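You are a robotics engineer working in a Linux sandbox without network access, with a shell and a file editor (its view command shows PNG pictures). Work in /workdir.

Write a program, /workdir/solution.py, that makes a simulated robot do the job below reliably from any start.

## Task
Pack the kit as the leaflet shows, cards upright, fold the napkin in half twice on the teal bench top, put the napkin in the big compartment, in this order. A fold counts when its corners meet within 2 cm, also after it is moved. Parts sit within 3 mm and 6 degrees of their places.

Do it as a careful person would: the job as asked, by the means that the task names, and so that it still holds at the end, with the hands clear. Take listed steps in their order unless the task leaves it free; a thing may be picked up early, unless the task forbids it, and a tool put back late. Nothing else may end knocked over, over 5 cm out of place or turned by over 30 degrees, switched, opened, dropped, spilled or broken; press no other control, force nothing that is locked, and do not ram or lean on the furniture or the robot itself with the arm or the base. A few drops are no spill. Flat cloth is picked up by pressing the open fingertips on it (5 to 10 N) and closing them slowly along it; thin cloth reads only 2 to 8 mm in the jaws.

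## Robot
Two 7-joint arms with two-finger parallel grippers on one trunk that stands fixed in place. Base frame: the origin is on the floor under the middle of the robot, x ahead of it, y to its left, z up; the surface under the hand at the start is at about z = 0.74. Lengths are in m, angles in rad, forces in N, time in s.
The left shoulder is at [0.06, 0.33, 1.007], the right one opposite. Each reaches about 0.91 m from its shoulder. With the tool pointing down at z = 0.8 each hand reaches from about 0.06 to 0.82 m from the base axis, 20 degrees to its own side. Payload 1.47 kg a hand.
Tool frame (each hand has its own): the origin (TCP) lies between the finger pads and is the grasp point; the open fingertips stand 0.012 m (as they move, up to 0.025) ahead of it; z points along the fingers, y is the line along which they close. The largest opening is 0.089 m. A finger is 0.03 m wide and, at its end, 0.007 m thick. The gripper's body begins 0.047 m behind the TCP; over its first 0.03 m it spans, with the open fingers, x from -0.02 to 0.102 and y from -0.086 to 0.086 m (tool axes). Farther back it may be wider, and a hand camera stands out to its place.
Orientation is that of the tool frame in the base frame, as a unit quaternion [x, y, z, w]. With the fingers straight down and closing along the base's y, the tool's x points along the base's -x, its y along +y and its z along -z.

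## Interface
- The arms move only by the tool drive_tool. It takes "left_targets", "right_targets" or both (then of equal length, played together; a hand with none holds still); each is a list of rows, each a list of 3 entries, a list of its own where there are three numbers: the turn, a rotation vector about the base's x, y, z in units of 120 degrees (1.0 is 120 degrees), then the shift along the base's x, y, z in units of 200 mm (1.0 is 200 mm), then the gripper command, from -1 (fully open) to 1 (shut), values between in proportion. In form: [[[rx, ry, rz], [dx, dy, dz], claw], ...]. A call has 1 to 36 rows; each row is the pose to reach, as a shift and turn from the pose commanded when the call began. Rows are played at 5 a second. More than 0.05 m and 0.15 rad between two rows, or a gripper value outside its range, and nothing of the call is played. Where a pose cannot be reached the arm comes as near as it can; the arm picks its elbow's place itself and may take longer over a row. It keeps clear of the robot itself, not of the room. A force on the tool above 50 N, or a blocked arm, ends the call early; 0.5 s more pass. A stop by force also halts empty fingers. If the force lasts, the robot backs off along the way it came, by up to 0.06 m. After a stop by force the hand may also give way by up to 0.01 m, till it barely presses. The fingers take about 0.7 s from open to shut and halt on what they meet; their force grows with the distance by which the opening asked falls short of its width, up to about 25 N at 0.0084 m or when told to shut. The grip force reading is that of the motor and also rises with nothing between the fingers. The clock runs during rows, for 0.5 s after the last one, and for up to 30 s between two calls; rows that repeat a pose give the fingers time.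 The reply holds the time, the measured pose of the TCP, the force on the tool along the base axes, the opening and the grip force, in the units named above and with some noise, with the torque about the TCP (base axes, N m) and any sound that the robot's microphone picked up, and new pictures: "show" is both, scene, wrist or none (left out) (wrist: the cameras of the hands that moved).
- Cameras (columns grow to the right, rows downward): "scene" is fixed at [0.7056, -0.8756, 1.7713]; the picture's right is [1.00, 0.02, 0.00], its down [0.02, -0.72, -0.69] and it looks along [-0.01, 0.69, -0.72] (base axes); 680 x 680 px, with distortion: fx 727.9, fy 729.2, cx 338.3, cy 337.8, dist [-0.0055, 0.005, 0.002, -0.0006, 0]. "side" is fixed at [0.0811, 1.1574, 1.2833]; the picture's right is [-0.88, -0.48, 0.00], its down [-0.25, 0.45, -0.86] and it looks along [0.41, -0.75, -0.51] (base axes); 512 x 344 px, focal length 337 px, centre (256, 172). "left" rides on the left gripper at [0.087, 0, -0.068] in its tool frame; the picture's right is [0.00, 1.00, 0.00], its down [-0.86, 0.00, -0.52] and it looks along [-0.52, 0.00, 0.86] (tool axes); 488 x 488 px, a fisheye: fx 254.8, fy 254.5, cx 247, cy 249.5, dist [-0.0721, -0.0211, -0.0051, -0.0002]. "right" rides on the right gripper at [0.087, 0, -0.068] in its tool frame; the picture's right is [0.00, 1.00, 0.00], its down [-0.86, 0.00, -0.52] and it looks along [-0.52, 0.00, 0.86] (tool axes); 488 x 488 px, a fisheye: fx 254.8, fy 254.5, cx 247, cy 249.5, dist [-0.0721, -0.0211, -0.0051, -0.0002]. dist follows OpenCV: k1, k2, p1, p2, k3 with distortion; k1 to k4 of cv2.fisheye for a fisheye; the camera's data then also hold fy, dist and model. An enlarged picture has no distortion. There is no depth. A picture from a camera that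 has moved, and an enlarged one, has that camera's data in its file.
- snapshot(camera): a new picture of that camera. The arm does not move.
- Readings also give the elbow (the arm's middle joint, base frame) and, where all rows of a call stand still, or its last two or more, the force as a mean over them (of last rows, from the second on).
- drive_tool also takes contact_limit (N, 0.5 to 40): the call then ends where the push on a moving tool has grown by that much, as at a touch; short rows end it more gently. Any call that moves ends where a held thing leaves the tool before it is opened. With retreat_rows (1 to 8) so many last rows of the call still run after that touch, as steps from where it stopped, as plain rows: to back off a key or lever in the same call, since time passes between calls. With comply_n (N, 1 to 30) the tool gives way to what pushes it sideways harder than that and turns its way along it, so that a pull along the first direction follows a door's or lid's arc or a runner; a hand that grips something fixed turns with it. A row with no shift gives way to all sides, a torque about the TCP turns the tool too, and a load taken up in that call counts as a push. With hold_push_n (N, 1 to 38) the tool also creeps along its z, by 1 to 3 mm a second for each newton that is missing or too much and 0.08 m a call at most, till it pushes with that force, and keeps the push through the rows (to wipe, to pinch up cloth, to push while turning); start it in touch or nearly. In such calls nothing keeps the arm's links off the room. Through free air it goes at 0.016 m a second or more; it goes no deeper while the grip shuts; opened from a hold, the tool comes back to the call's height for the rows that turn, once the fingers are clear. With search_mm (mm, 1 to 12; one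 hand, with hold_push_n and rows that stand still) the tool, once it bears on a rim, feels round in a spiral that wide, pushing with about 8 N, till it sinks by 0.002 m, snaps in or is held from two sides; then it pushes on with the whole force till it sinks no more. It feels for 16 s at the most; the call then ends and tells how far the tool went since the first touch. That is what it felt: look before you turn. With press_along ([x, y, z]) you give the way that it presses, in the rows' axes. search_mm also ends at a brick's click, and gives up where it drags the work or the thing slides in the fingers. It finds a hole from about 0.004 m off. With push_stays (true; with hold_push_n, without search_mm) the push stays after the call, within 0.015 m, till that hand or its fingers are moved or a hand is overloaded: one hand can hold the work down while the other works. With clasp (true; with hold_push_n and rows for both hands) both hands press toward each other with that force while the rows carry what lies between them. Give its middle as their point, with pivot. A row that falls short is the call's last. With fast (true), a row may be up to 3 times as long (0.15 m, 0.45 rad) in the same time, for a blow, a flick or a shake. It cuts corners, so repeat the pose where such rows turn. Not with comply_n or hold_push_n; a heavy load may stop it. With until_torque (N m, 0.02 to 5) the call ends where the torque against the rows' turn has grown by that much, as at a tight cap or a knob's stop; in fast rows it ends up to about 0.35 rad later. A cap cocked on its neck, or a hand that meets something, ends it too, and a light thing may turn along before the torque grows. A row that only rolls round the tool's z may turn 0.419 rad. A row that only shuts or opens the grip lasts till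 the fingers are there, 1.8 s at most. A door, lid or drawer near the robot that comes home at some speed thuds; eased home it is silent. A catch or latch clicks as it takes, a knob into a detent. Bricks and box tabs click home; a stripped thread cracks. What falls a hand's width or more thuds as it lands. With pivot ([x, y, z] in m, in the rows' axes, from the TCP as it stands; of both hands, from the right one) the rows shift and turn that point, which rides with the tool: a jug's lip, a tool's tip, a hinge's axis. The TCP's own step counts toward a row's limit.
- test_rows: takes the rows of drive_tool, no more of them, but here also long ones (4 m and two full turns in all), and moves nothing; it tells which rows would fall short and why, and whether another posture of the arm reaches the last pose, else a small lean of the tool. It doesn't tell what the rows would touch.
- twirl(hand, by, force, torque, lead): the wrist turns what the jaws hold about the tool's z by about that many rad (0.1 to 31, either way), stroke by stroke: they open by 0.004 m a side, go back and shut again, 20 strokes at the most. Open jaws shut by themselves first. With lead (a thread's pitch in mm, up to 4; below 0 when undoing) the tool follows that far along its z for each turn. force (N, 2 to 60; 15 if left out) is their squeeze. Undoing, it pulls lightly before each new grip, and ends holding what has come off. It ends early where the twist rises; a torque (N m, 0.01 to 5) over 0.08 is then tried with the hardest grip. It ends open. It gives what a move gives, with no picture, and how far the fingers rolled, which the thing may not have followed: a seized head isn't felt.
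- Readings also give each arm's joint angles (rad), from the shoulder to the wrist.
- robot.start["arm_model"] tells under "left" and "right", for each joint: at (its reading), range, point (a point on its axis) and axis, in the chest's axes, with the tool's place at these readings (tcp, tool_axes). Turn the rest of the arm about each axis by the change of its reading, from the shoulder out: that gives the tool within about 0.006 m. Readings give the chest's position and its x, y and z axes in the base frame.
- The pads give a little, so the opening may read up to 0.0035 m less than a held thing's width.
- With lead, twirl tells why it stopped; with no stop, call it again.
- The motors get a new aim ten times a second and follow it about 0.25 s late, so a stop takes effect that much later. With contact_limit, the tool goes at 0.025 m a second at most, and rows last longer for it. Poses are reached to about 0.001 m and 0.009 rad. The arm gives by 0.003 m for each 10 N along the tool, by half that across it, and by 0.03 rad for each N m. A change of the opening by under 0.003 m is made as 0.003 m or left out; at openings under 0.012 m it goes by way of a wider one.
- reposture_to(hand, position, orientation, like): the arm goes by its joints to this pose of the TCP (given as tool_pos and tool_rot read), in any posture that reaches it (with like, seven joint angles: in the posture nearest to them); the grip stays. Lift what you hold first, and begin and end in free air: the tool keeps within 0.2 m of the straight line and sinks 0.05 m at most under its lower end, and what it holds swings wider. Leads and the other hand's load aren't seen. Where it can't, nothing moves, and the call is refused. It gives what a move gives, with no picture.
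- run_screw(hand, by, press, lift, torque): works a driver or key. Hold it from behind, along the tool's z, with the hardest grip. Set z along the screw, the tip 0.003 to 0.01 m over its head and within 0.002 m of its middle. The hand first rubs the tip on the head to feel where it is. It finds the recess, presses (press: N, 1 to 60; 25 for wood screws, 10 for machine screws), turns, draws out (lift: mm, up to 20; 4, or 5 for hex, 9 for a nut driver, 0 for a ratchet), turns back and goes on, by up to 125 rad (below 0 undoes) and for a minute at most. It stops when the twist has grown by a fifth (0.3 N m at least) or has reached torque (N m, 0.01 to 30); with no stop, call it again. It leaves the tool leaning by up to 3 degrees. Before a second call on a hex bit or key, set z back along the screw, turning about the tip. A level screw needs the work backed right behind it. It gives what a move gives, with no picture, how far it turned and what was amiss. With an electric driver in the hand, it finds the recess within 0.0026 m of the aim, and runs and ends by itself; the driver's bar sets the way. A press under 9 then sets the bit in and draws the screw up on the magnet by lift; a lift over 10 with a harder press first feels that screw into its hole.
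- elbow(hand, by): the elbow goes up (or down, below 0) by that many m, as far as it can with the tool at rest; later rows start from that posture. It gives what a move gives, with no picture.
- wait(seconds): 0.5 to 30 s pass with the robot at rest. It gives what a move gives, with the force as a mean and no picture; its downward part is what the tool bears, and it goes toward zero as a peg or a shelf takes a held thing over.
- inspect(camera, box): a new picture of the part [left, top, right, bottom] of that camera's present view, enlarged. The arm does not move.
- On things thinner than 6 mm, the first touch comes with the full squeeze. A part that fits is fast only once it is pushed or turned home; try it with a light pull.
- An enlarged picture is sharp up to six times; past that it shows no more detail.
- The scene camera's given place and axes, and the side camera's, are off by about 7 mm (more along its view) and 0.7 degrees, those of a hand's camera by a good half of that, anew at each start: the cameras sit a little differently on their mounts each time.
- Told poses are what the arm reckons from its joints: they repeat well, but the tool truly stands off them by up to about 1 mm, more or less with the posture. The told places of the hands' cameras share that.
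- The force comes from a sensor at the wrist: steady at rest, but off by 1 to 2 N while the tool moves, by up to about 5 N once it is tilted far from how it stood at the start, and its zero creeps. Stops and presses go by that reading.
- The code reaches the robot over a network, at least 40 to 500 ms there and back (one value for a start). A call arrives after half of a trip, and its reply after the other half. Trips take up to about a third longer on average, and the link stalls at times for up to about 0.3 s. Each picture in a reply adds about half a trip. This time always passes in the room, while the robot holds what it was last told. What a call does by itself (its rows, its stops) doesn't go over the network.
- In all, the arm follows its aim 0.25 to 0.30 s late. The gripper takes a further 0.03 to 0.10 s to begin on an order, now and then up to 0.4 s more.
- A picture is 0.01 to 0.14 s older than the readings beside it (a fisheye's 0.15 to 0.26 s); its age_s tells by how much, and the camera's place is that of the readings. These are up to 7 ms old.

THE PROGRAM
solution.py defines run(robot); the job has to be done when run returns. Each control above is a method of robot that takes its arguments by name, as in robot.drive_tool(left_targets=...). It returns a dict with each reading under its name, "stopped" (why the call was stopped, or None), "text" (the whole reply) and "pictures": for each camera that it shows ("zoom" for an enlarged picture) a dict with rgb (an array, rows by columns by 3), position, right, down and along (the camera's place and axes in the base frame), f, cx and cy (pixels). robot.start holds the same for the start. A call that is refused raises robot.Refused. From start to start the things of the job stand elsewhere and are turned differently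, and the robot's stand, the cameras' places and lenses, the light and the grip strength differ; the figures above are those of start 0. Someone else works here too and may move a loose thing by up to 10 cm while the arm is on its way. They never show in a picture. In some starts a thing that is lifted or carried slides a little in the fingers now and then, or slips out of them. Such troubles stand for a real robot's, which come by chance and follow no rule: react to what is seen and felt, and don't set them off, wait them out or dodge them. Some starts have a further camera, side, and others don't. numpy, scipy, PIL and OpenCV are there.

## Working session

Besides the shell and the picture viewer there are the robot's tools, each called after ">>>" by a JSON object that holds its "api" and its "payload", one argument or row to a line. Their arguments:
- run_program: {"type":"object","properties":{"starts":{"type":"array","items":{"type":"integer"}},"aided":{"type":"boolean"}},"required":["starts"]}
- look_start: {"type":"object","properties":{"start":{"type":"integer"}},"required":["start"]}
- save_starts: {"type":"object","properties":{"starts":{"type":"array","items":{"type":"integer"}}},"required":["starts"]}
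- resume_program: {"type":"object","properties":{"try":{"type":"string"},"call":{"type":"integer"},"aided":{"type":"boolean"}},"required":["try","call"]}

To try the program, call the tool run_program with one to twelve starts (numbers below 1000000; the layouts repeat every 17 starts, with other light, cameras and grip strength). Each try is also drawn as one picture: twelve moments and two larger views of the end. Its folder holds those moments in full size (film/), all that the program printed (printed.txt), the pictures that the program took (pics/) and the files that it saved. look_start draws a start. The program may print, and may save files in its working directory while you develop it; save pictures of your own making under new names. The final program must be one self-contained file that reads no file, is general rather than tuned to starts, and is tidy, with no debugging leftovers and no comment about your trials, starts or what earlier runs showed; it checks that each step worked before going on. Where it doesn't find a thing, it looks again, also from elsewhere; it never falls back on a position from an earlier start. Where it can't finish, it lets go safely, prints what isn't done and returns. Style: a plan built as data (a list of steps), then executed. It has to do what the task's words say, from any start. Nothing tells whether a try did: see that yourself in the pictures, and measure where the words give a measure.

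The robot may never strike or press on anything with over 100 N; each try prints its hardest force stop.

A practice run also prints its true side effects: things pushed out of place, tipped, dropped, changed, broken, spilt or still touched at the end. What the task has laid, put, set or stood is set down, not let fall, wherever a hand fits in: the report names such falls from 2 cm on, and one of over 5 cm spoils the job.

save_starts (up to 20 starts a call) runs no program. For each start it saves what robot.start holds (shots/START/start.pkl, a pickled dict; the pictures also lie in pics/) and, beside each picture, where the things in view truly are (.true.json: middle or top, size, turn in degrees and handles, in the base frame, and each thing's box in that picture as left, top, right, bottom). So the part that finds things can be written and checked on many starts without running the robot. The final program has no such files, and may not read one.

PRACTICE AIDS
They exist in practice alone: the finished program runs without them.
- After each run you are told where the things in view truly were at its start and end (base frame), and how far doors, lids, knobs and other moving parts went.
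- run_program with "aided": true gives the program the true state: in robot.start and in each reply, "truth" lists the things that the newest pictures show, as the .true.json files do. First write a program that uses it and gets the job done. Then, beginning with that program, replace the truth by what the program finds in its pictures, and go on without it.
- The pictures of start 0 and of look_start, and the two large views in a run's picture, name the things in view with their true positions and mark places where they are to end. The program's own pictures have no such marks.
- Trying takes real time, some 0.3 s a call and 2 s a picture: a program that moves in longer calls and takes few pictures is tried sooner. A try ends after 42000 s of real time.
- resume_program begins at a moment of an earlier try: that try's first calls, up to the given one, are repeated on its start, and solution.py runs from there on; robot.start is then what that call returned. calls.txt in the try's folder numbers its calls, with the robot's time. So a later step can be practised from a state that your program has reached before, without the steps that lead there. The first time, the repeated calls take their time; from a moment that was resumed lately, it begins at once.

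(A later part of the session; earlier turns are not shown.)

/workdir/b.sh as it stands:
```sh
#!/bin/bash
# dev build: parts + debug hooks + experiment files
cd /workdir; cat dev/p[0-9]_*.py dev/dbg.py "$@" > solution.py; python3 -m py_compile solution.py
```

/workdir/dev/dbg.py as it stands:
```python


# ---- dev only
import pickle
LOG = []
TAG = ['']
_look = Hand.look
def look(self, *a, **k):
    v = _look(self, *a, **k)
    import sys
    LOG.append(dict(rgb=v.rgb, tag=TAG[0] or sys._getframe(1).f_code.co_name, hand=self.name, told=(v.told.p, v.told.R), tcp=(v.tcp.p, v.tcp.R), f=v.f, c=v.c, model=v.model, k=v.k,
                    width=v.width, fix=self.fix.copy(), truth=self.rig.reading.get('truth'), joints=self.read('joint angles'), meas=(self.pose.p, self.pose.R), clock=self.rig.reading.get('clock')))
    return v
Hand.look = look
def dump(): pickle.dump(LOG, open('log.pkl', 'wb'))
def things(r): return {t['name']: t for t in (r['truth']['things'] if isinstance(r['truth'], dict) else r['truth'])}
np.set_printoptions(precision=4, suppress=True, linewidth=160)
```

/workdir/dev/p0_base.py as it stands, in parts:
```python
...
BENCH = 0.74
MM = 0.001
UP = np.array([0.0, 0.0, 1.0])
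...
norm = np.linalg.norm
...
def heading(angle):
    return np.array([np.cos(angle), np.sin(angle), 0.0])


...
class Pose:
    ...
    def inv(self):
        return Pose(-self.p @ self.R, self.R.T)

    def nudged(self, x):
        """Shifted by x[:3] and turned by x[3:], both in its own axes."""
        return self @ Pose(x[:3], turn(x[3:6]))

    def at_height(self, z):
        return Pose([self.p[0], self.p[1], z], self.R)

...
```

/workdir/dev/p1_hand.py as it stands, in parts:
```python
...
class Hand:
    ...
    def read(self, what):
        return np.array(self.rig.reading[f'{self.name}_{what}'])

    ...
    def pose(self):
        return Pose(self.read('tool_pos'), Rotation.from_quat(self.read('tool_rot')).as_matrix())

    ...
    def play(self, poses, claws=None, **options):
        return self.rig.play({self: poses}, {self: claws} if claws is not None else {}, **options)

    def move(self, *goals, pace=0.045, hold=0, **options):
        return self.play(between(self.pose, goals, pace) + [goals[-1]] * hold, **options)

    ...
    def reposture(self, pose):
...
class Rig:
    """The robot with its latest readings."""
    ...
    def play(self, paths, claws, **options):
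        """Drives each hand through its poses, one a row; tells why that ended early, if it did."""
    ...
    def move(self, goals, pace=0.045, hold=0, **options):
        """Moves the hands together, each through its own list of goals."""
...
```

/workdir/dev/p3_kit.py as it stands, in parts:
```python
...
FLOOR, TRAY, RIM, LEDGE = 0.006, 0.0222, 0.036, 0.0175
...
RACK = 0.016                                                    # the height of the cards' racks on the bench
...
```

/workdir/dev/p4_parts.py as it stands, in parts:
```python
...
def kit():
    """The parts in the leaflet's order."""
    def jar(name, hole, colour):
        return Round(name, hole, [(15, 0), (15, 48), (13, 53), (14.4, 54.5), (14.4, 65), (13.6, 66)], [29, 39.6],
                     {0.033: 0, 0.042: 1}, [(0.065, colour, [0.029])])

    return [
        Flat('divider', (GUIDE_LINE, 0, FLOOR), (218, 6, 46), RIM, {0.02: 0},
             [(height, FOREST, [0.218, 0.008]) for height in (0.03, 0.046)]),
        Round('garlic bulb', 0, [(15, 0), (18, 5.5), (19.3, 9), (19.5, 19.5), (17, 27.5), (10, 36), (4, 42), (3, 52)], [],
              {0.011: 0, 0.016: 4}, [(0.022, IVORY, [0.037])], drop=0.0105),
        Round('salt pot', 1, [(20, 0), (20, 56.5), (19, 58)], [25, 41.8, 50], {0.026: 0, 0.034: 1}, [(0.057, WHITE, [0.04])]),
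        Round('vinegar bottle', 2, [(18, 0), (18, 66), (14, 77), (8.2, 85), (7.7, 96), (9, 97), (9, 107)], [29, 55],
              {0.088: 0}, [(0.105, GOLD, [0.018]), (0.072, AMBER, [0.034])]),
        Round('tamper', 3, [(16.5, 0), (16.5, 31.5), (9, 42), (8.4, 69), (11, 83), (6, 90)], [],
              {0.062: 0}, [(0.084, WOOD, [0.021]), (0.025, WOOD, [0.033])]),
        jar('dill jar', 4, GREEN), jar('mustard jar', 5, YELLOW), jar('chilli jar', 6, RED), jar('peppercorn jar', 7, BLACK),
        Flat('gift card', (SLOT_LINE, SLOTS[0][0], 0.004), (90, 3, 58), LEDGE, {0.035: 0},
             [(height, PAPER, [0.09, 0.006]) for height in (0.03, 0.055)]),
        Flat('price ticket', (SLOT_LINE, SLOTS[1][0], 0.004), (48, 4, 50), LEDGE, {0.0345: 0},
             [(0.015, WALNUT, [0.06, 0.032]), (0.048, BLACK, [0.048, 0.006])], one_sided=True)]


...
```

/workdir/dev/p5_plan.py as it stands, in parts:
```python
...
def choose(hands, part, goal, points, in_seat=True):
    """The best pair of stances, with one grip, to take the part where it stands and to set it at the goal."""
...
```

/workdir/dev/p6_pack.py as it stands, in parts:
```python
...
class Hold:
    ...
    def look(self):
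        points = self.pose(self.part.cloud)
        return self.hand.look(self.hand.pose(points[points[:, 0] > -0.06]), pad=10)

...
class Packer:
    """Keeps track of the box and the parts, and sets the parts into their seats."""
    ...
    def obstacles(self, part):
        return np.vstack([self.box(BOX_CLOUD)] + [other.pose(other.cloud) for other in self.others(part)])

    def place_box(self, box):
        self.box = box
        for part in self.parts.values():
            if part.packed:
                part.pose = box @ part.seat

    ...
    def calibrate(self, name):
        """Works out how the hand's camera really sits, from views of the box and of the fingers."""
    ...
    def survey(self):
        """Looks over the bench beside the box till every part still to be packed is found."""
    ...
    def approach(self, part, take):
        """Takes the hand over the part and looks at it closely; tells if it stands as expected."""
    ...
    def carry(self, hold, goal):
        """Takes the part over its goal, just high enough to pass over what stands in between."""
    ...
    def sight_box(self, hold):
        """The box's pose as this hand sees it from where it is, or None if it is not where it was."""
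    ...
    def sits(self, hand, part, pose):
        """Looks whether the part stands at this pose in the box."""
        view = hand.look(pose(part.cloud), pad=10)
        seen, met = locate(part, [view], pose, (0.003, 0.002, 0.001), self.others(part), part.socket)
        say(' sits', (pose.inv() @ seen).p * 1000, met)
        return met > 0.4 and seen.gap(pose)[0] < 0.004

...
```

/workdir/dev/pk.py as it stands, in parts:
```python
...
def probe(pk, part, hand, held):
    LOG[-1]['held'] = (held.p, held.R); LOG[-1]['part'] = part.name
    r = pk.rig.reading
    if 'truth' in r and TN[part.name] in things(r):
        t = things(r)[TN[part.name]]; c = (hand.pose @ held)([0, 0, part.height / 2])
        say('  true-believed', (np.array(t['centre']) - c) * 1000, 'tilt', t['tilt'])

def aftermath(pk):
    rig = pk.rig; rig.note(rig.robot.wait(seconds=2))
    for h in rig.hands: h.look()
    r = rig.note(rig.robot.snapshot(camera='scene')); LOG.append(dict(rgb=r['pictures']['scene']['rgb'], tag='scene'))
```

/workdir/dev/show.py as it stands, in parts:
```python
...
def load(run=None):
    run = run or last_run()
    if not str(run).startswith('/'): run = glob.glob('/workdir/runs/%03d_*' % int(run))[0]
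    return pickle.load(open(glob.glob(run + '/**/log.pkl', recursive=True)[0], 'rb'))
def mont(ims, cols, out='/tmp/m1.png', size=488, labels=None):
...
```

```bash
cd /workdir; for s in 2 3 0 11; do echo "== $s"; sed -n '/gift card/,$p' runs/033_start$s/said.txt | cut -c1-110 | head -20; done; echo == 10; sed -n '/salt/,$p' runs/033_start10/said.txt | cut -c1-200
```

```text
== 2
 63 gift card right 15.00 1.64 True
 64  pre None [0.5,1.6,0.0] 0.03 0.86
 65  grip -0.0002 [0.3,0.0,-0.2] 1.00
 66  held True [0.0,0.0,-11.4] [-0.1,0.0,-0.0] (np.float64(1.0),) -0.0002
 66   true-believed [1.0,0.5,5.5] tilt 2
 67  box [0.6,1.5,0.0,-0.0,-0.0,-1.8] 0.83 42
 67  aim (0, 0) 0 [-0.4,-0.0,-0.1] [-3.8,2.1,0.4]
 67   down 3 [0.1,0.0,4.6] [-0.1,0.0,0.2]
 67   down 7 [0.1,-0.1,4.6] [-0.1,-0.4,0.8]
 68  sits [-2.3,0.3,0.0] 0.86
 68 price ticket right 20.00 1.91 True
 69  pre None [-0.4,1.4,-0.0] 0.44 1.00
 70  grip 0.00 [-0.0,-0.1,-0.0] 0.96
 71  held True [-0.1,-0.0,-0.1] [-0.1,-0.2,0.1] (np.float64(1.0),) 0.00
 71   true-believed [1.1,-0.5,0.8] tilt 0
 72  box [-1.5,0.0,-0.0,0.0,-0.0,0.8] 0.71 52
 72  aim (0, 0) 0 [0.1,-0.0,-0.1] [0.7,-5.8,-2.7]
 72   down 3 [0.4,-0.3,3.6] [0.4,-0.1,0.8]
 72   down 7 [0.5,-0.3,3.6] [0.2,-0.4,0.9]
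 73  sits [0.4,-0.1,-0.0] 0.88
== 3
 63 gift card right 25.00 1.31 True
 64  pre None [-0.4,-0.5,-0.0] -0.18 0.92
 65  grip -0.0001 [0.4,-0.3,0.1] 0.96
 66  held True [-0.2,0.0,-4.5] [0.1,0.2,0.0] (np.float64(1.0),) -0.0001
 66   true-believed [0.3,0.8,5.1] tilt 0
 67  box [0.5,0.7,0.4,0.0,0.0,0.2] 0.91 47
 67  aim (0, 0) 0 [-0.6,-0.2,71.8] [-3.1,-2.7,1.4]
 67   down 3 [-0.6,-0.0,-3.9] [0.0,0.2,0.8]
 68  sits [-0.6,-0.3,0.0] 0.69
 68 price ticket right 10.00 1.87 True
 69  pre None [-0.4,0.2,-0.0] -0.58 0.99
 70  grip 0.00 [0.2,0.0,0.1] 0.98
 71  held True [-0.1,0.0,-0.2] [-0.1,-0.3,0.1] (np.float64(1.0),) 0.00
 71   true-believed [0.5,0.6,0.6] tilt 0
 72  box [-0.6,-0.2,0.0,0.0,-0.0,-1.0] 0.70 50
 72  aim (0, 0) 0 [0.5,-0.1,-0.1] [-0.3,-4.4,4.0]
 72   down 3 [0.3,-1.1,-0.2] [-0.7,-0.7,2.0]
 73  sits [-0.3,1.6,0.0] 0.38
== 0
 68 gift card right 25.00 1.39 True
 69  pre out of reach: row 2 (row 2: joint 1 at its end (1 is at the shoulder); short by 0.022 m and 0.0 rad) 
 70  grip -0.0003 [1.0,-1.3,0.2] 0.96
 71  held True [0.1,-0.0,-6.8] [0.0,-0.1,0.0] (np.float64(0.86),) -0.0003
 71   true-believed [-1.8,-1.0,7.6] tilt 1
 72  box [0.5,1.0,0.1,0.0,-0.0,0.6] 0.91 32
 72  aim (0, 0) 0 [-0.3,0.0,-0.0] [-3.4,1.1,-2.2]
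 72   down 3 [-0.3,0.2,4.9] [0.1,1.7,0.8]
 72   down 7 [-0.3,-0.1,4.9] [0.1,1.5,0.9]
 73  sits [0.5,0.6,-0.0] 0.86
 73 price ticket right 45.00 4.77 True
 74  pre None [-0.6,0.2,0.0] 5.25 0.36
 78 survey []
 78 price ticket right 40.00 4.48 True
 79  pre None [3.2,-0.2,-0.0] 6.01 0.29
 83 survey []
 83 price ticket right 40.00 4.52 True
 84  pre None [2.8,-0.0,0.0] 5.25 0.31
 88 survey []
 88 price ticket right 45.00 5.11 True
== 11
 63 gift card right 15.00 2.60 True
 64  pre None [0.7,1.3,-0.0] -1.16 0.70
 65  grip -0.0003 [-0.4,-1.5,0.1] 1.00
 66  held True [0.1,-0.0,6.0] [-0.2,-0.0,-0.0] (np.float64(1.0),) -0.0003
 66   true-believed [-0.3,0.8,-5.8] tilt 0
 67  box [0.1,0.8,0.1,-0.0,0.0,0.4] 0.94 35
 67  aim (0, 0) 0 [-0.3,-0.0,-0.1] [-0.9,3.6,-1.2]
 67   down 3 [0.3,-0.3,16.9] [0.3,-0.4,1.4]
 68  held True [-0.0,-0.0,0.5] [-0.1,-0.0,-0.0] (np.float64(1.0),) -0.0003
 68   true-believed [-0.1,0.8,-7.0] tilt 0
 69  box [0.2,0.1,-0.0,0.0,-0.0,0.2] 0.91 32
 69  aim (0, 0) 0 [-0.1,-0.3,-0.2] [-0.9,3.6,-1.4]
 69   down 3 [0.3,-0.3,17.5] [0.4,0.2,0.7]
 70  held True [-0.0,-0.0,-0.9] [0.0,0.0,0.0] (np.float64(1.0),) -0.0003
 70   true-believed [-0.8,0.6,-5.6] tilt 0
 71  box [-0.2,0.1,-0.2,-0.0,-0.0,-0.2] 1.00 31
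 71  aim (0, 1.4) 1 [-0.1,-0.1,-1.8] [-0.9,3.6,-1.2]
 71   down 3 [-0.2,0.4,17.5] [0.0,0.2,0.0]
 72  held True [0.0,0.0,0.1] [0.0,0.0,0.0] (np.float64(1.0),) -0.0003
 72   true-believed [-0.7,0.9,-6.1] tilt 0
== 10
 28 salt pot right 50.00 8.97 True
 29  pre None [-0.3,-0.7,-0.0] 0.0000 1.00
 30  grip 0.00 [0.2,-0.7,-0.1] 1.00
 30  CARRY stopped in row 10 (right hand): the held thing left the tool; the commanded pose is now the measured one
 30   true-believed [31.6,-37.2,-85.5] tilt 0
```

```bash
cd /workdir; python3 - <<'E'
import sys; sys.path.insert(0,'dev')
from show import *
A=load('/workdir/runs/033_start3'); B=load('/workdir/runs/033_start11'); C=load('/workdir/runs/033_start0')
ims=[A[64],A[65],A[66],A[67],A[71],A[72],B[67],B[68],C[68],C[72],C[73],C[78]]
mont([l['rgb'] for l in ims],4,size=400,labels=[l['tag'] for l in ims])
E
```

```text
(no output)
```

View /tmp/m1.png

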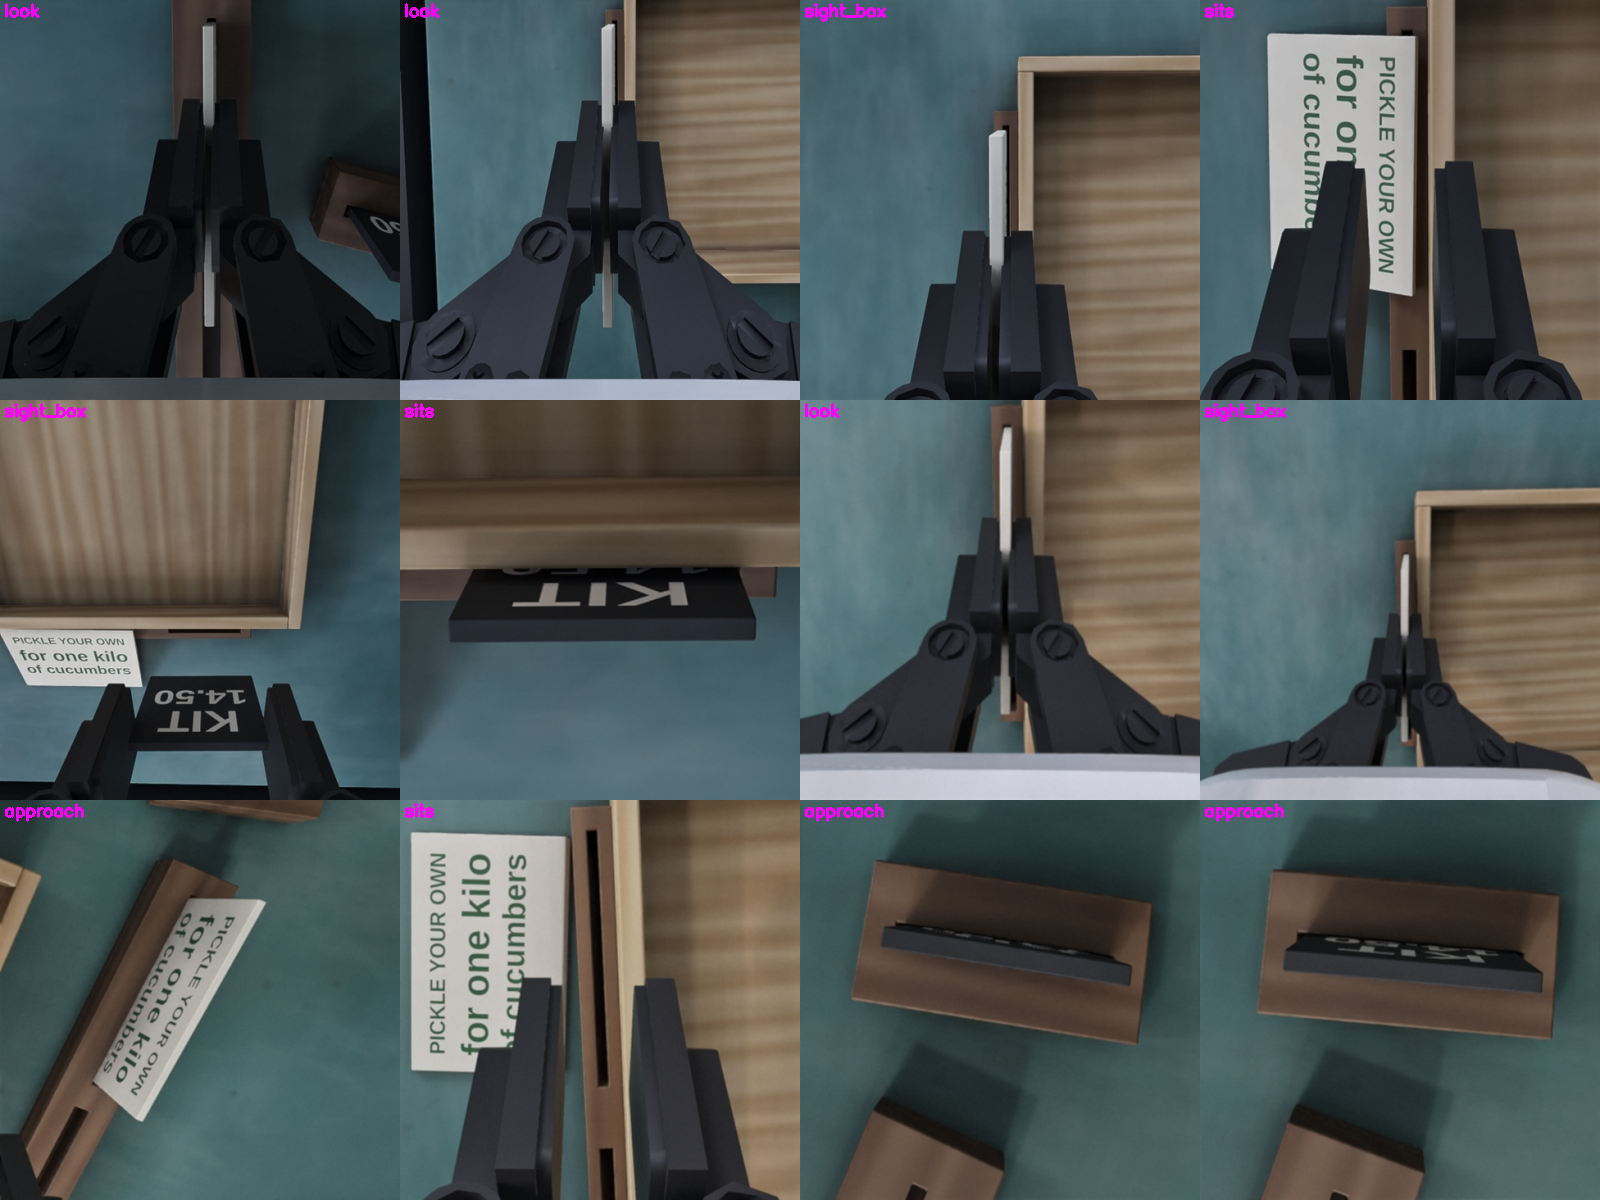

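```bash
cd /workdir
cat > dev/k2.py <<'E'
def run(robot):
    rig = Rig(robot); pk = Packer(rig)
    try:
        for h in rig.hands: h.reposture(h.rest)
        pk.calibrate('right'); pk.survey()
        for name in ('gift card', 'divider', 'price ticket'):
            part = pk.parts[name]
            take, put = choose([rig.right], part, pk.box @ part.seat, pk.obstacles(part))
            hand, grip, goal = take.hand, take.pose.inv() @ take.tool, pk.box.inv() @ put.pose
            spin = part.pose.inv() @ take.pose
            pk.approach(part, take); part.pose = part.pose @ spin
            hold = pk.take(part, take, part.pose @ grip); pk.carry(hold, pk.box @ goal); hold.look(); probe(pk, part, hand, hold.pose)
            pk.place_box(pk.sight_box(hold).at_height(BENCH))
            out = []
            for a, b in [(0, 4), (0, 2.5), (0, 1.5), (0, 0.8), (0, -0.8), (0, -1.5), (0, -2.5), (3, 0), (2, 0), (1, 0), (-1, 0), (-2, 0), (-3, 0), (0, 0)]:
                G = pk.box @ goal
                aim = G.nudged([a * MM, b * MM, part.socket + 0.008, 0, 0, 0])
                for k in range(3): hand.move(aim @ hold.pose.inv() + -0.0015 * k * UP, pace=0.015, hold=1)
                m0 = (G.inv() @ hand.pose @ hold.pose).p * 1000
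                hand.move(hand.pose + -(m0[2] / 1000 + 0.002) * UP, pace=0.004, contact_limit=2)
                m = (G.inv() @ hand.pose @ hold.pose).p * 1000
                out.append(f'{m0[0]:.1f},{m0[1]:.1f}>{m[0]:.1f},{m[1]:.1f}:{m[2]:.1f}')
                if (a, b) != (0, 0): hand.move(hand.pose + (part.socket + 0.012 - m[2] / 1000) * UP, pace=0.015)
            print(name, ' '.join(out)); hold.look(); probe(pk, part, hand, hold.pose); pk.sight_box(hold)
            hand.grip(put.opening); hand.move(hand.pose + 0.06 * UP, pace=0.02, hold=1)
            part.pose, part.packed = pk.box @ goal, True
            pk.sits(hand, part, part.pose)
    except Trouble as e: print('TROUBLE', e); aftermath(pk)
    finally: dump()
E
./b.sh dev/pk.py dev/k2.py
```

```text
(no output)
```

>>> {"api": "run_program", "payload": {
  "starts": [5,4],
  "aided": true
}}

```text
start 5: the program ran to its end; ended at 368 s after 281 calls; force stops 0; side effects: none; picture: runs/034_start5/film.png
truly, at the start (base frame, m): gift box middle [0.574, -0.039, 0.758], turned -84.0 degrees; dill seed jar middle [0.405, -0.261, 0.773], turned 38.0 degrees; mustard seed jar middle [0.468, -0.295, 0.773], turned 16.0 degrees; chilli flake jar middle [0.883, -0.318, 0.773], turned -31.0 degrees; peppercorn jar middle [0.678, -0.428, 0.773], turned 133.0 degrees; garlic bulb middle [0.609, -0.289, 0.766], turned -140.0 degrees; salt pot middle [0.714, -0.364, 0.769], turned -67.0 degrees; vinegar bottle middle [0.514, -0.371, 0.793], turned 132.0 degrees; wooden tamper middle [0.534, -0.297, 0.785], turned -97.0 degrees; box divider middle [0.569, -0.213, 0.767], turned 2.0 degrees; gift card middle [0.739, -0.208, 0.773], turned 2.0 degrees; kit price ticket middle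 [0.818, -0.291, 0.769], turned -69.0 degrees; napkin middle [0.607, 0.343, 0.742], its own corners [[0.428, 0.467, 0.741], [0.483, 0.167, 0.741], [0.787, 0.216, 0.741], [0.729, 0.525, 0.741]], 92% lying open; teal bench top top [0.613, 0.09, 0.74], turned -90.0 degrees; big compartment top [0.518, -0.044, 0.746], turned -84.0 degrees; divider rack middle [0.624, -0.212, 0.748], turned 2.0 degrees
truly, at the end (base frame, m): gift box middle [0.572, -0.038, 0.758], turned -85.0 degrees; dill seed jar middle [0.405, -0.261, 0.773], turned 38.0 degrees; mustard seed jar middle [0.468, -0.295, 0.773], turned 16.0 degrees; chilli flake jar middle [0.883, -0.318, 0.773], turned -31.0 degrees; peppercorn jar middle [0.678, -0.428, 0.773], turned 133.0 degrees; garlic bulb middle [0.609, -0.289, 0.766], turned -140.0 degrees; salt pot middle [0.714, -0.364, 0.769], turned -67.0 degrees; vinegar bottle middle [0.514, -0.371, 0.793], turned 132.0 degrees; wooden tamper middle [0.534, -0.297, 0.785], turned -97.0 degrees; box divider middle [0.627, -0.032, 0.784], turned 95.0 degrees; gift card middle [0.396, -0.019, 0.779], turned 95.0 degrees; kit price ticket middle [0.404, -0.113, 0.769], turned -85.0 degrees; napkin middle [0.607, 0.343, 0.742], its own corners [[0.428, 0.467, 0.741], [0.483, 0.167, 0.741], [0.787, 0.216, 0.741], [0.729, 0.525, 0.741]], 92% lying open; teal bench top top [0.613, 0.09, 0.74], turned -90.0 degrees; big compartment top [0.516, -0.043, 0.746], turned -85.0 degrees; divider rack middle [0.624, -0.209, 0.748], turned 1.0 degrees
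gift card -0.2,4.2>0.1,4.6:12.6 0.1,2.7>-0.4,2.8:12.1 -0.3,1.3>-1.0,2.1:12.1 -0.3,0.6>-0.6,0.8:0.0 -0.7,-1.1>0.2,-0.6:11.2 -0.3,-1.9>-0.4,-1.9:11.9 -0.4,-3.0>-1.2,-3.6:12.1 3.3,-0.3>2.8,-0.6:11.4 2.6,-0.1>1.8,-0.0:10.5 1.1,1.1>1.2,0.7:9.6 -0.2,0.7>-0.6,0.6:1.2 -2.1,-0.6>-2.0,0.2:0.6 -2.3,0.8>-2.8,0.9:11.0 -0.1,0.4>0.1,0.7:9.6
divider 0.4,4.6>0.4,4.5:30.0 -0.3,2.1>-0.5,1.8:29.0 -0.8,1.3>-1.0,1.3:27.8 0.1,1.2>0.2,0.9:30.2 -0.4,-0.1>0.6,0.2:30.1 0.4,-1.6>0.8,-2.2:30.1 -1.1,-2.3>-0.5,-2.6:30.0 3.1,-0.1>3.4,-0.8:30.0 0.8,0.5>1.2,0.5:28.8 1.3,-0.5>1.2,0.2:28.6 -0.3,0.7>-0.0,0.1:29.8 -2.0,0.6>-1.9,-0.0:29.9 -2.5,0.4>-3.1,0.6:28.9 -1.2,0.1>-0.4,-0.3:30.7
price ticket 0.7,4.2>0.7,3.4:10.7 0.3,2.6>0.4,2.2:10.7 -0.4,1.5>0.2,0.8:9.0 0.6,1.0>0.6,0.8:9.0 0.0,-1.3>-1.1,-1.4:10.9 -0.4,-1.2>-0.4,-1.9:10.9 0.3,-2.4>0.6,-2.6:10.7 2.8,-0.4>3.4,-0.5:11.0 3.1,0.5>3.1,0.1:10.3 1.3,0.2>1.6,0.7:-1.2 -1.7,0.6>-1.5,-0.8:10.3 -1.8,-0.8>-1.1,-0.6:10.6 -3.8,-0.6>-3.6,-0.8:10.5 0.4,-0.5>-0.1,-0.7:8.8

start 4: the program ran to its end; ended at 408 s after 281 calls; force stops 0; side effects: none; picture: runs/034_start4/film.png
truly, at the start (base frame, m): gift box middle [0.631, -0.161, 0.758], turned -90.0 degrees; dill seed jar middle [0.597, -0.43, 0.773], turned 55.0 degrees; mustard seed jar middle [0.303, -0.295, 0.773], turned -2.0 degrees; chilli flake jar middle [0.916, -0.206, 0.773], turned -141.0 degrees; peppercorn jar middle [0.402, -0.322, 0.773], turned 72.0 degrees; garlic bulb middle [0.419, -0.427, 0.766], turned -168.0 degrees; salt pot middle [0.703, -0.442, 0.769], turned 52.0 degrees; vinegar bottle middle [0.656, -0.549, 0.793], turned -92.0 degrees; wooden tamper middle [0.495, -0.56, 0.785], turned 176.0 degrees; box divider middle [0.576, -0.321, 0.767], turned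 1.0 degrees; gift card middle [0.746, -0.319, 0.773], turned 1.0 degrees; kit price ticket middle [0.822, -0.39, 0.769], turned -72.0 degrees; napkin middle [0.563, 0.199, 0.742], its own corners [[0.405, 0.349, 0.741], [0.414, 0.043, 0.741], [0.721, 0.045, 0.741], [0.712, 0.36, 0.741]], 92% lying open; teal bench top top [0.613, -0.01, 0.74], turned -90.0 degrees; big compartment top [0.575, -0.161, 0.746], turned -90.0 degrees; divider rack middle [0.631, -0.321, 0.748], turned 1.0 degrees
truly, at the end (base frame, m): gift box middle [0.628, -0.161, 0.758], turned -90.0 degrees; dill seed jar middle [0.597, -0.43, 0.773], turned 55.0 degrees; mustard seed jar middle [0.303, -0.295, 0.773], turned -2.0 degrees; chilli flake jar middle [0.916, -0.206, 0.773], turned -141.0 degrees; peppercorn jar middle [0.402, -0.322, 0.773], turned 72.0 degrees; garlic bulb middle [0.419, -0.427, 0.766], turned -168.0 degrees; salt pot middle [0.703, -0.442, 0.769], turned 52.0 degrees; vinegar bottle middle [0.656, -0.549, 0.793], turned -92.0 degrees; wooden tamper middle [0.495, -0.56, 0.785], turned 176.0 degrees; box divider middle [0.683, -0.16, 0.769], turned 90.0 degrees; gift card middle [0.455, -0.125, 0.773], turned 90.0 degrees; kit price ticket middle [0.456, -0.219, 0.769], turned -90.0 degrees; napkin middle [0.563, 0.199, 0.742], its own corners [[0.405, 0.349, 0.741], [0.414, 0.043, 0.741], [0.721, 0.045, 0.741], [0.712, 0.36, 0.741]], 92% lying open; teal bench top top [0.613, -0.01, 0.74], turned -90.0 degrees; big compartment top [0.572, -0.161, 0.746], turned -90.0 degrees; divider rack middle [0.631, -0.321, 0.748], turned 1.0 degrees
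gift card -0.6,3.7>0.7,4.1:11.7 0.6,2.1>0.6,2.6:11.7 0.1,2.0>0.1,2.2:11.8 0.0,1.2>0.0,0.8:11.2 -0.2,-0.5>0.3,-0.2:-0.5 -0.3,-1.1>0.0,-1.2:-0.4 0.4,-2.7>-0.0,-2.4:2.7 4.0,0.1>4.3,0.7:11.5 2.7,0.1>2.7,0.7:11.5 0.8,-0.1>0.9,0.4:11.6 -0.9,0.8>-0.8,1.3:11.8 -1.5,0.6>-1.8,0.5:11.5 -3.5,-0.6>-3.0,-0.1:11.5 -0.3,-0.1>0.2,0.7:11.4
divider 0.4,3.8>-0.0,3.5:30.2 -0.2,1.9>-0.4,2.0:30.1 0.7,2.0>0.4,1.7:29.7 0.4,1.0>0.7,1.1:0.1 -0.1,-1.5>-0.2,-0.6:28.6 -0.0,-1.4>0.3,-1.0:29.6 -0.1,-2.3>0.4,-2.6:30.2 3.0,0.6>2.5,0.8:30.3 1.3,-0.2>1.2,-0.6:28.9 1.1,0.0>0.9,0.2:28.2 -0.8,-0.3>-1.6,-0.1:0.1 -2.8,-0.1>-3.4,-0.2:29.3 -3.5,0.3>-3.4,0.1:30.3 -0.2,1.1>-0.1,0.5:0.2
price ticket 0.4,3.5>0.6,3.0:11.7 -0.7,2.1>0.0,2.4:11.8 0.0,1.1>-0.3,0.9:-0.4 0.9,1.2>1.0,0.3:-0.2 0.3,0.2>0.4,0.1:-0.3 0.8,-1.1>0.8,-0.5:10.7 0.1,-3.0>0.2,-2.6:11.8 3.1,-0.1>3.4,0.1:11.8 2.1,1.3>2.1,1.1:11.5 0.8,-0.4>1.3,-0.4:-0.4 -1.4,-0.5>-0.9,-0.2:11.7 -2.6,-0.1>-2.4,-0.2:11.2 -2.5,0.3>-2.3,0.2:11.5 -0.2,0.1>0.8,0.2:9.8
```

```bash
cd /workdir
python3 - <<'E'
s=open('/workdir/dev/k2.py').read()
a=s.index("            for a, b in"); b=s.index("            print(name")
s=s[:a]+'''            for a, b in [(0, 0), (0, 2), (2, 0), (-2, -1), (1.5, -1.5), (0, 0), (-1, 1), (0, 0)]:
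                G = pk.box @ goal
                miss = lambda: (G.inv() @ hand.pose @ hold.pose).p
                aim = G.nudged([a * MM, b * MM, part.socket + 0.008, 0, 0, 0])
                for k in range(2): hand.move(aim @ hold.pose.inv() + -0.0015 * k * UP, pace=0.015, hold=1)
                hand.move(hand.pose + -(miss()[2] + 0.002) * UP, pace=0.004, contact_limit=2)
                hs = [miss()[2]]
                for r in (0.0012, 0.002, 0.0028, 0.0035):
                    if hs[-1] < part.socket - 0.006: break
                    c = (aim @ hold.pose.inv()).at_height(hand.pose.p[2])
                    hand.play([c + r * heading(G.yaw + np.pi / 2 + t) for t in np.arange(9) * np.pi / 4] + [c], hold_push_n=2 if name == 'divider' else 3, press_along=[0, 0, -1])
                    hs.append(miss()[2])
                if hs[-1] < part.socket - 0.006:
                    hand.move(hand.pose + -(miss()[2] + 0.003) * UP, pace=0.004, contact_limit=7); hs.append(miss()[2])
                out.append(f'({a},{b}) ' + '>'.join(f'{h * 1000:.1f}' for h in hs))
                if len(out) < 8:
                    hand.move(hand.pose + (part.socket + 0.04 - miss()[2]) * UP, pace=0.015, hold=2)
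                    old = pk.box; pk.place_box((pk.sight_box(hold) or old).at_height(BENCH)); out[-1] += f' box{norm(old(part.seat.p) - pk.box(part.seat.p)) * 1000:.1f};'
'''+s[b:]
open('/workdir/dev/k3.py','w').write(s)
s=open('/workdir/dev/p4_parts.py').read()
s=s.replace("0.004), (90, 3, 58), LEDGE","0.004), (90, 3, 58), RACK").replace("0.004), (48, 4, 50), LEDGE","0.004), (48, 4, 50), RACK")
open('/workdir/dev/p4_parts.py','w').write(s)
E
./b.sh dev/pk.py dev/k3.py
```

```text
(no output)
```

>>> {"api": "run_program", "payload": {
  "starts": [5,4],
  "aided": true
}}

```text
start 5: the program ran to its end; ended at 403 s after 246 calls; force stops 0; side effects: none; picture: runs/035_start5/film.png
truly, at the start (base frame, m): gift box middle [0.574, -0.039, 0.758], turned -84.0 degrees; dill seed jar middle [0.405, -0.261, 0.773], turned 38.0 degrees; mustard seed jar middle [0.468, -0.295, 0.773], turned 16.0 degrees; chilli flake jar middle [0.883, -0.318, 0.773], turned -31.0 degrees; peppercorn jar middle [0.678, -0.428, 0.773], turned 133.0 degrees; garlic bulb middle [0.609, -0.289, 0.766], turned -140.0 degrees; salt pot middle [0.714, -0.364, 0.769], turned -67.0 degrees; vinegar bottle middle [0.514, -0.371, 0.793], turned 132.0 degrees; wooden tamper middle [0.534, -0.297, 0.785], turned -97.0 degrees; box divider middle [0.569, -0.213, 0.767], turned 2.0 degrees; gift card middle [0.739, -0.208, 0.773], turned 2.0 degrees; kit price ticket middle [0.818, -0.291, 0.769], turned -69.0 degrees; napkin middle [0.607, 0.343, 0.742], its own corners [[0.428, 0.467, 0.741], [0.483, 0.167, 0.741], [0.787, 0.216, 0.741], [0.729, 0.525, 0.741]], 92% lying open; teal bench top top [0.613, 0.09, 0.74], turned -90.0 degrees; big compartment top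 [0.518, -0.044, 0.746], turned -84.0 degrees; divider rack middle [0.624, -0.212, 0.748], turned 2.0 degrees
truly, at the end (base frame, m): gift box middle [0.572, -0.029, 0.758], turned -83.0 degrees; dill seed jar middle [0.405, -0.261, 0.773], turned 38.0 degrees; mustard seed jar middle [0.468, -0.295, 0.773], turned 16.0 degrees; chilli flake jar middle [0.883, -0.318, 0.773], turned -31.0 degrees; peppercorn jar middle [0.678, -0.428, 0.773], turned 133.0 degrees; garlic bulb middle [0.609, -0.289, 0.766], turned -140.0 degrees; salt pot middle [0.714, -0.364, 0.769], turned -67.0 degrees; vinegar bottle middle [0.514, -0.371, 0.793], turned 132.0 degrees; wooden tamper middle [0.534, -0.297, 0.785], turned -97.0 degrees; box divider middle [0.627, -0.022, 0.783], turned 97.0 degrees; gift card middle [0.398, -0.012, 0.773], turned 97.0 degrees; kit price ticket middle [0.406, -0.106, 0.769], turned -83.0 degrees; napkin middle [0.607, 0.343, 0.742], its own corners [[0.428, 0.467, 0.741], [0.483, 0.167, 0.741], [0.787, 0.216, 0.741], [0.729, 0.525, 0.741]], 92% lying open; teal bench top top [0.613, 0.09, 0.74], turned -90.0 degrees; big compartment top [0.517, -0.035, 0.746], turned -83.0 degrees; divider rack middle [0.624, -0.211, 0.748], turned 2.0 degrees
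gift card (0,0) 0.0>-0.1 box0.0; (0,2) 12.0>9.6>0.1>0.1 box0.0; (2,0) 11.8>2.9>0.1 box1.8; (-2,-1) 11.9>11.9>11.6>9.2>-0.2>-0.2 box0.0; (1.5,-1.5) 11.9>11.3>8.9>-0.2>-0.2 box2.8; (0,0) 12.0>12.2>11.9>10.6>0.0>-0.2 box0.0; (-1,1) 12.2>11.7>10.3>0.5>0.2 box0.0; (0,0) -0.3>-0.4
divider (0,0) -0.1>-0.1 box0.3; (0,2) 29.3>28.9>26.2>23.3>-0.2 box2.1; (2,0) 29.7>22.8>-0.4 box1.8; (-2,-1) 28.4>28.7>27.4>27.1>24.5 box4.8; (1.5,-1.5) 33.4>31.1>25.5>19.1>0.3 box1.6; (0,0) 24.0>0.4 box0.5; (-1,1) 26.6>23.2>11.8 box1.3; (0,0) 13.3>11.8
price ticket (0,0) -0.7>-0.7 box0.2; (0,2) 10.9>11.4>8.8>-0.9>-0.9 box2.8; (2,0) 11.0>7.4>-1.0>-1.2 box3.1; (-2,-1) -1.1>-1.1 box1.7; (1.5,-1.5) 10.4>2.6>-1.2 box2.5; (0,0) -0.7>-0.7 box1.3; (-1,1) -1.1>-1.1 box0.2; (0,0) -1.1>-1.0

start 4: the program ran to its end; ended at 434 s after 246 calls; force stops 0; side effects: none; picture: runs/035_start4/film.png
truly, at the start (base frame, m): gift box middle [0.631, -0.161, 0.758], turned -90.0 degrees; dill seed jar middle [0.597, -0.43, 0.773], turned 55.0 degrees; mustard seed jar middle [0.303, -0.295, 0.773], turned -2.0 degrees; chilli flake jar middle [0.916, -0.206, 0.773], turned -141.0 degrees; peppercorn jar middle [0.402, -0.322, 0.773], turned 72.0 degrees; garlic bulb middle [0.419, -0.427, 0.766], turned -168.0 degrees; salt pot middle [0.703, -0.442, 0.769], turned 52.0 degrees; vinegar bottle middle [0.656, -0.549, 0.793], turned -92.0 degrees; wooden tamper middle [0.495, -0.56, 0.785], turned 176.0 degrees; box divider middle [0.576, -0.321, 0.767], turned 1.0 degrees; gift card middle [0.746, -0.319, 0.773], turned 1.0 degrees; kit price ticket middle [0.822, -0.39, 0.769], turned -72.0 degrees; napkin middle [0.563, 0.199, 0.742], its own corners [[0.405, 0.349, 0.741],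 [0.414, 0.043, 0.741], [0.721, 0.045, 0.741], [0.712, 0.36, 0.741]], 92% lying open; teal bench top top [0.613, -0.01, 0.74], turned -90.0 degrees; big compartment top [0.575, -0.161, 0.746], turned -90.0 degrees; divider rack middle [0.631, -0.321, 0.748], turned 1.0 degrees
truly, at the end (base frame, m): gift box middle [0.635, -0.157, 0.758], turned -92.0 degrees; dill seed jar middle [0.597, -0.43, 0.773], turned 55.0 degrees; mustard seed jar middle [0.303, -0.295, 0.773], turned -2.0 degrees; chilli flake jar middle [0.916, -0.206, 0.773], turned -141.0 degrees; peppercorn jar middle [0.402, -0.322, 0.773], turned 72.0 degrees; garlic bulb middle [0.419, -0.427, 0.766], turned -168.0 degrees; salt pot middle [0.703, -0.442, 0.769], turned 52.0 degrees; vinegar bottle middle [0.656, -0.549, 0.793], turned -92.0 degrees; wooden tamper middle [0.495, -0.56, 0.785], turned 176.0 degrees; box divider middle [0.69, -0.159, 0.769], turned 88.0 degrees; gift card middle [0.465, -0.116, 0.773], turned 88.0 degrees; kit price ticket middle [0.42, -0.214, 0.742], turned -94.0 degrees; napkin middle [0.563, 0.199, 0.742], its own corners [[0.405, 0.349, 0.741], [0.414, 0.043, 0.741], [0.721, 0.045, 0.741], [0.712, 0.36, 0.741]], 92% lying open; teal bench top top [0.613, -0.01, 0.74], turned -90.0 degrees; big compartment top [0.579, -0.156, 0.746], turned -92.0 degrees; divider rack middle [0.631, -0.321, 0.748], turned 1.0 degrees
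gift card (0,0) -0.4>-0.4 box0.2; (0,2) 10.3>-0.3>-0.3 box2.1; (2,0) 11.2>0.0>-0.4 box1.8; (-2,-1) 11.6>9.7>3.1>-0.6 box0.0; (1.5,-1.5) 11.6>11.0>11.6>11.3>8.3 box1.4; (0,0) 11.3>9.9>3.2>-0.7 box1.3; (-1,1) 9.6>-0.8>-0.8 box0.0; (0,0) 11.3>11.1>9.9>1.4>-0.5
divider (0,0) 29.6>21.2>0.0 box0.3; (0,2) 29.6>22.3>0.1 box1.6; (2,0) 29.4>27.6>19.5>0.2 box2.2; (-2,-1) 29.8>28.9>27.9>20.5>-0.1 box1.9; (1.5,-1.5) 29.7>28.0>22.3>0.0 box3.3; (0,0) -0.1>-0.2 box0.2; (-1,1) -0.2>-0.2 box0.5; (0,0) 29.3>19.4>-0.4
price ticket (0,0) -0.0>-0.0 box0.2; (0,2) 12.0>1.2>0.2 box1.3; (2,0) 10.9>-0.0>0.1 box1.7; (-2,-1) 11.4>10.7>4.2>-0.1 box0.0; (1.5,-1.5) 11.7>11.7>11.7>11.6>8.3 box1.6; (0,0) 11.6>11.6>11.5>11.3>7.0 box1.8; (-1,1) 2.8>-2.7 box1.8; (0,0) 9.3>-1.3>-2.6
```

```bash
cd /workdir
grep -E "box|sits|pre|grip" runs/035_start5/said.txt | cut -c1-70 | head -14; grep -E "box|sits" runs/035_start4/said.txt | tail -9 | cut -c1-70
python3 - <<'E'
import sys; sys.path.insert(0,'dev')
from show import *
A=load('/workdir/runs/035_start5'); B=load('/workdir/runs/035_start4')
print(len(A),len(B))
ims=[A[14],A[15],A[16],A[17],B[-5],B[-4],B[-3],B[-1]]
mont([l['rgb'] for l in ims],4,size=400,labels=[l['tag'] for l in ims])
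E
```

```text
 12  pre None [-0.5,-0.5,0.0] -0.56 0.89
 13  grip -0.0002 [-0.5,-0.3,-0.2] 1.00
 15  box [0.2,-0.4,-0.0,0.0,-0.0,-0.1] 1.00 26
 16  box [0.2,-0.2,-0.0,0.0,-0.0,0.0] 1.00 25
 17  box [2.7,-0.0,0.0,0.0,0.0,4.1] 1.00 25
 18  box [-0.2,-0.3,-0.2,-0.0,-0.0,8.7] 1.00 28
 19  box [-1.5,2.4,0.0,-0.0,-0.0,3.9] 1.00 25
 20  box [2.8,0.5,0.0,0.0,-0.0,11.1] 0.64 42
 21  box [-0.6,0.4,0.0,0.0,-0.0,5.6] 1.00 25
 22  box [1.0,0.7,0.0,0.0,-0.0,4.1] 1.00 25
 24  box [0.9,0.5,0.0,0.0,-0.0,4.4] 1.00 28
 25  sits [-1.0,0.9,-0.0] 0.69
 26  pre None [0.2,0.6,0.0] 0.06 1.00
 27  grip 0.00 [0.2,-0.0,-0.2] 0.98
 44  box [-0.0,-0.1,-0.0,0.0,-0.0,0.4] 0.69 49
 45  box [-1.3,-0.1,0.0,0.0,-0.0,-0.5] 0.69 49
 46  box [-0.0,1.0,-0.0,0.0,-0.0,-4.0] 0.69 49
 47  box [0.1,-0.0,-0.0,-0.0,-0.0,-6.5] 0.37 49
 48  box [-1.6,-0.2,0.1,0.0,-0.0,-0.3] 0.69 49
 49  box [1.8,0.2,-0.1,0.0,-0.0,-0.0] 0.69 48
 50  box [1.5,-0.0,-0.1,0.0,-0.0,3.0] 0.69 48
 52  box [-0.0,0.3,-0.0,0.0,0.0,1.7] 0.89 18
 53  sits [-0.3,-1.5,-0.0] 0.39
53 53
```

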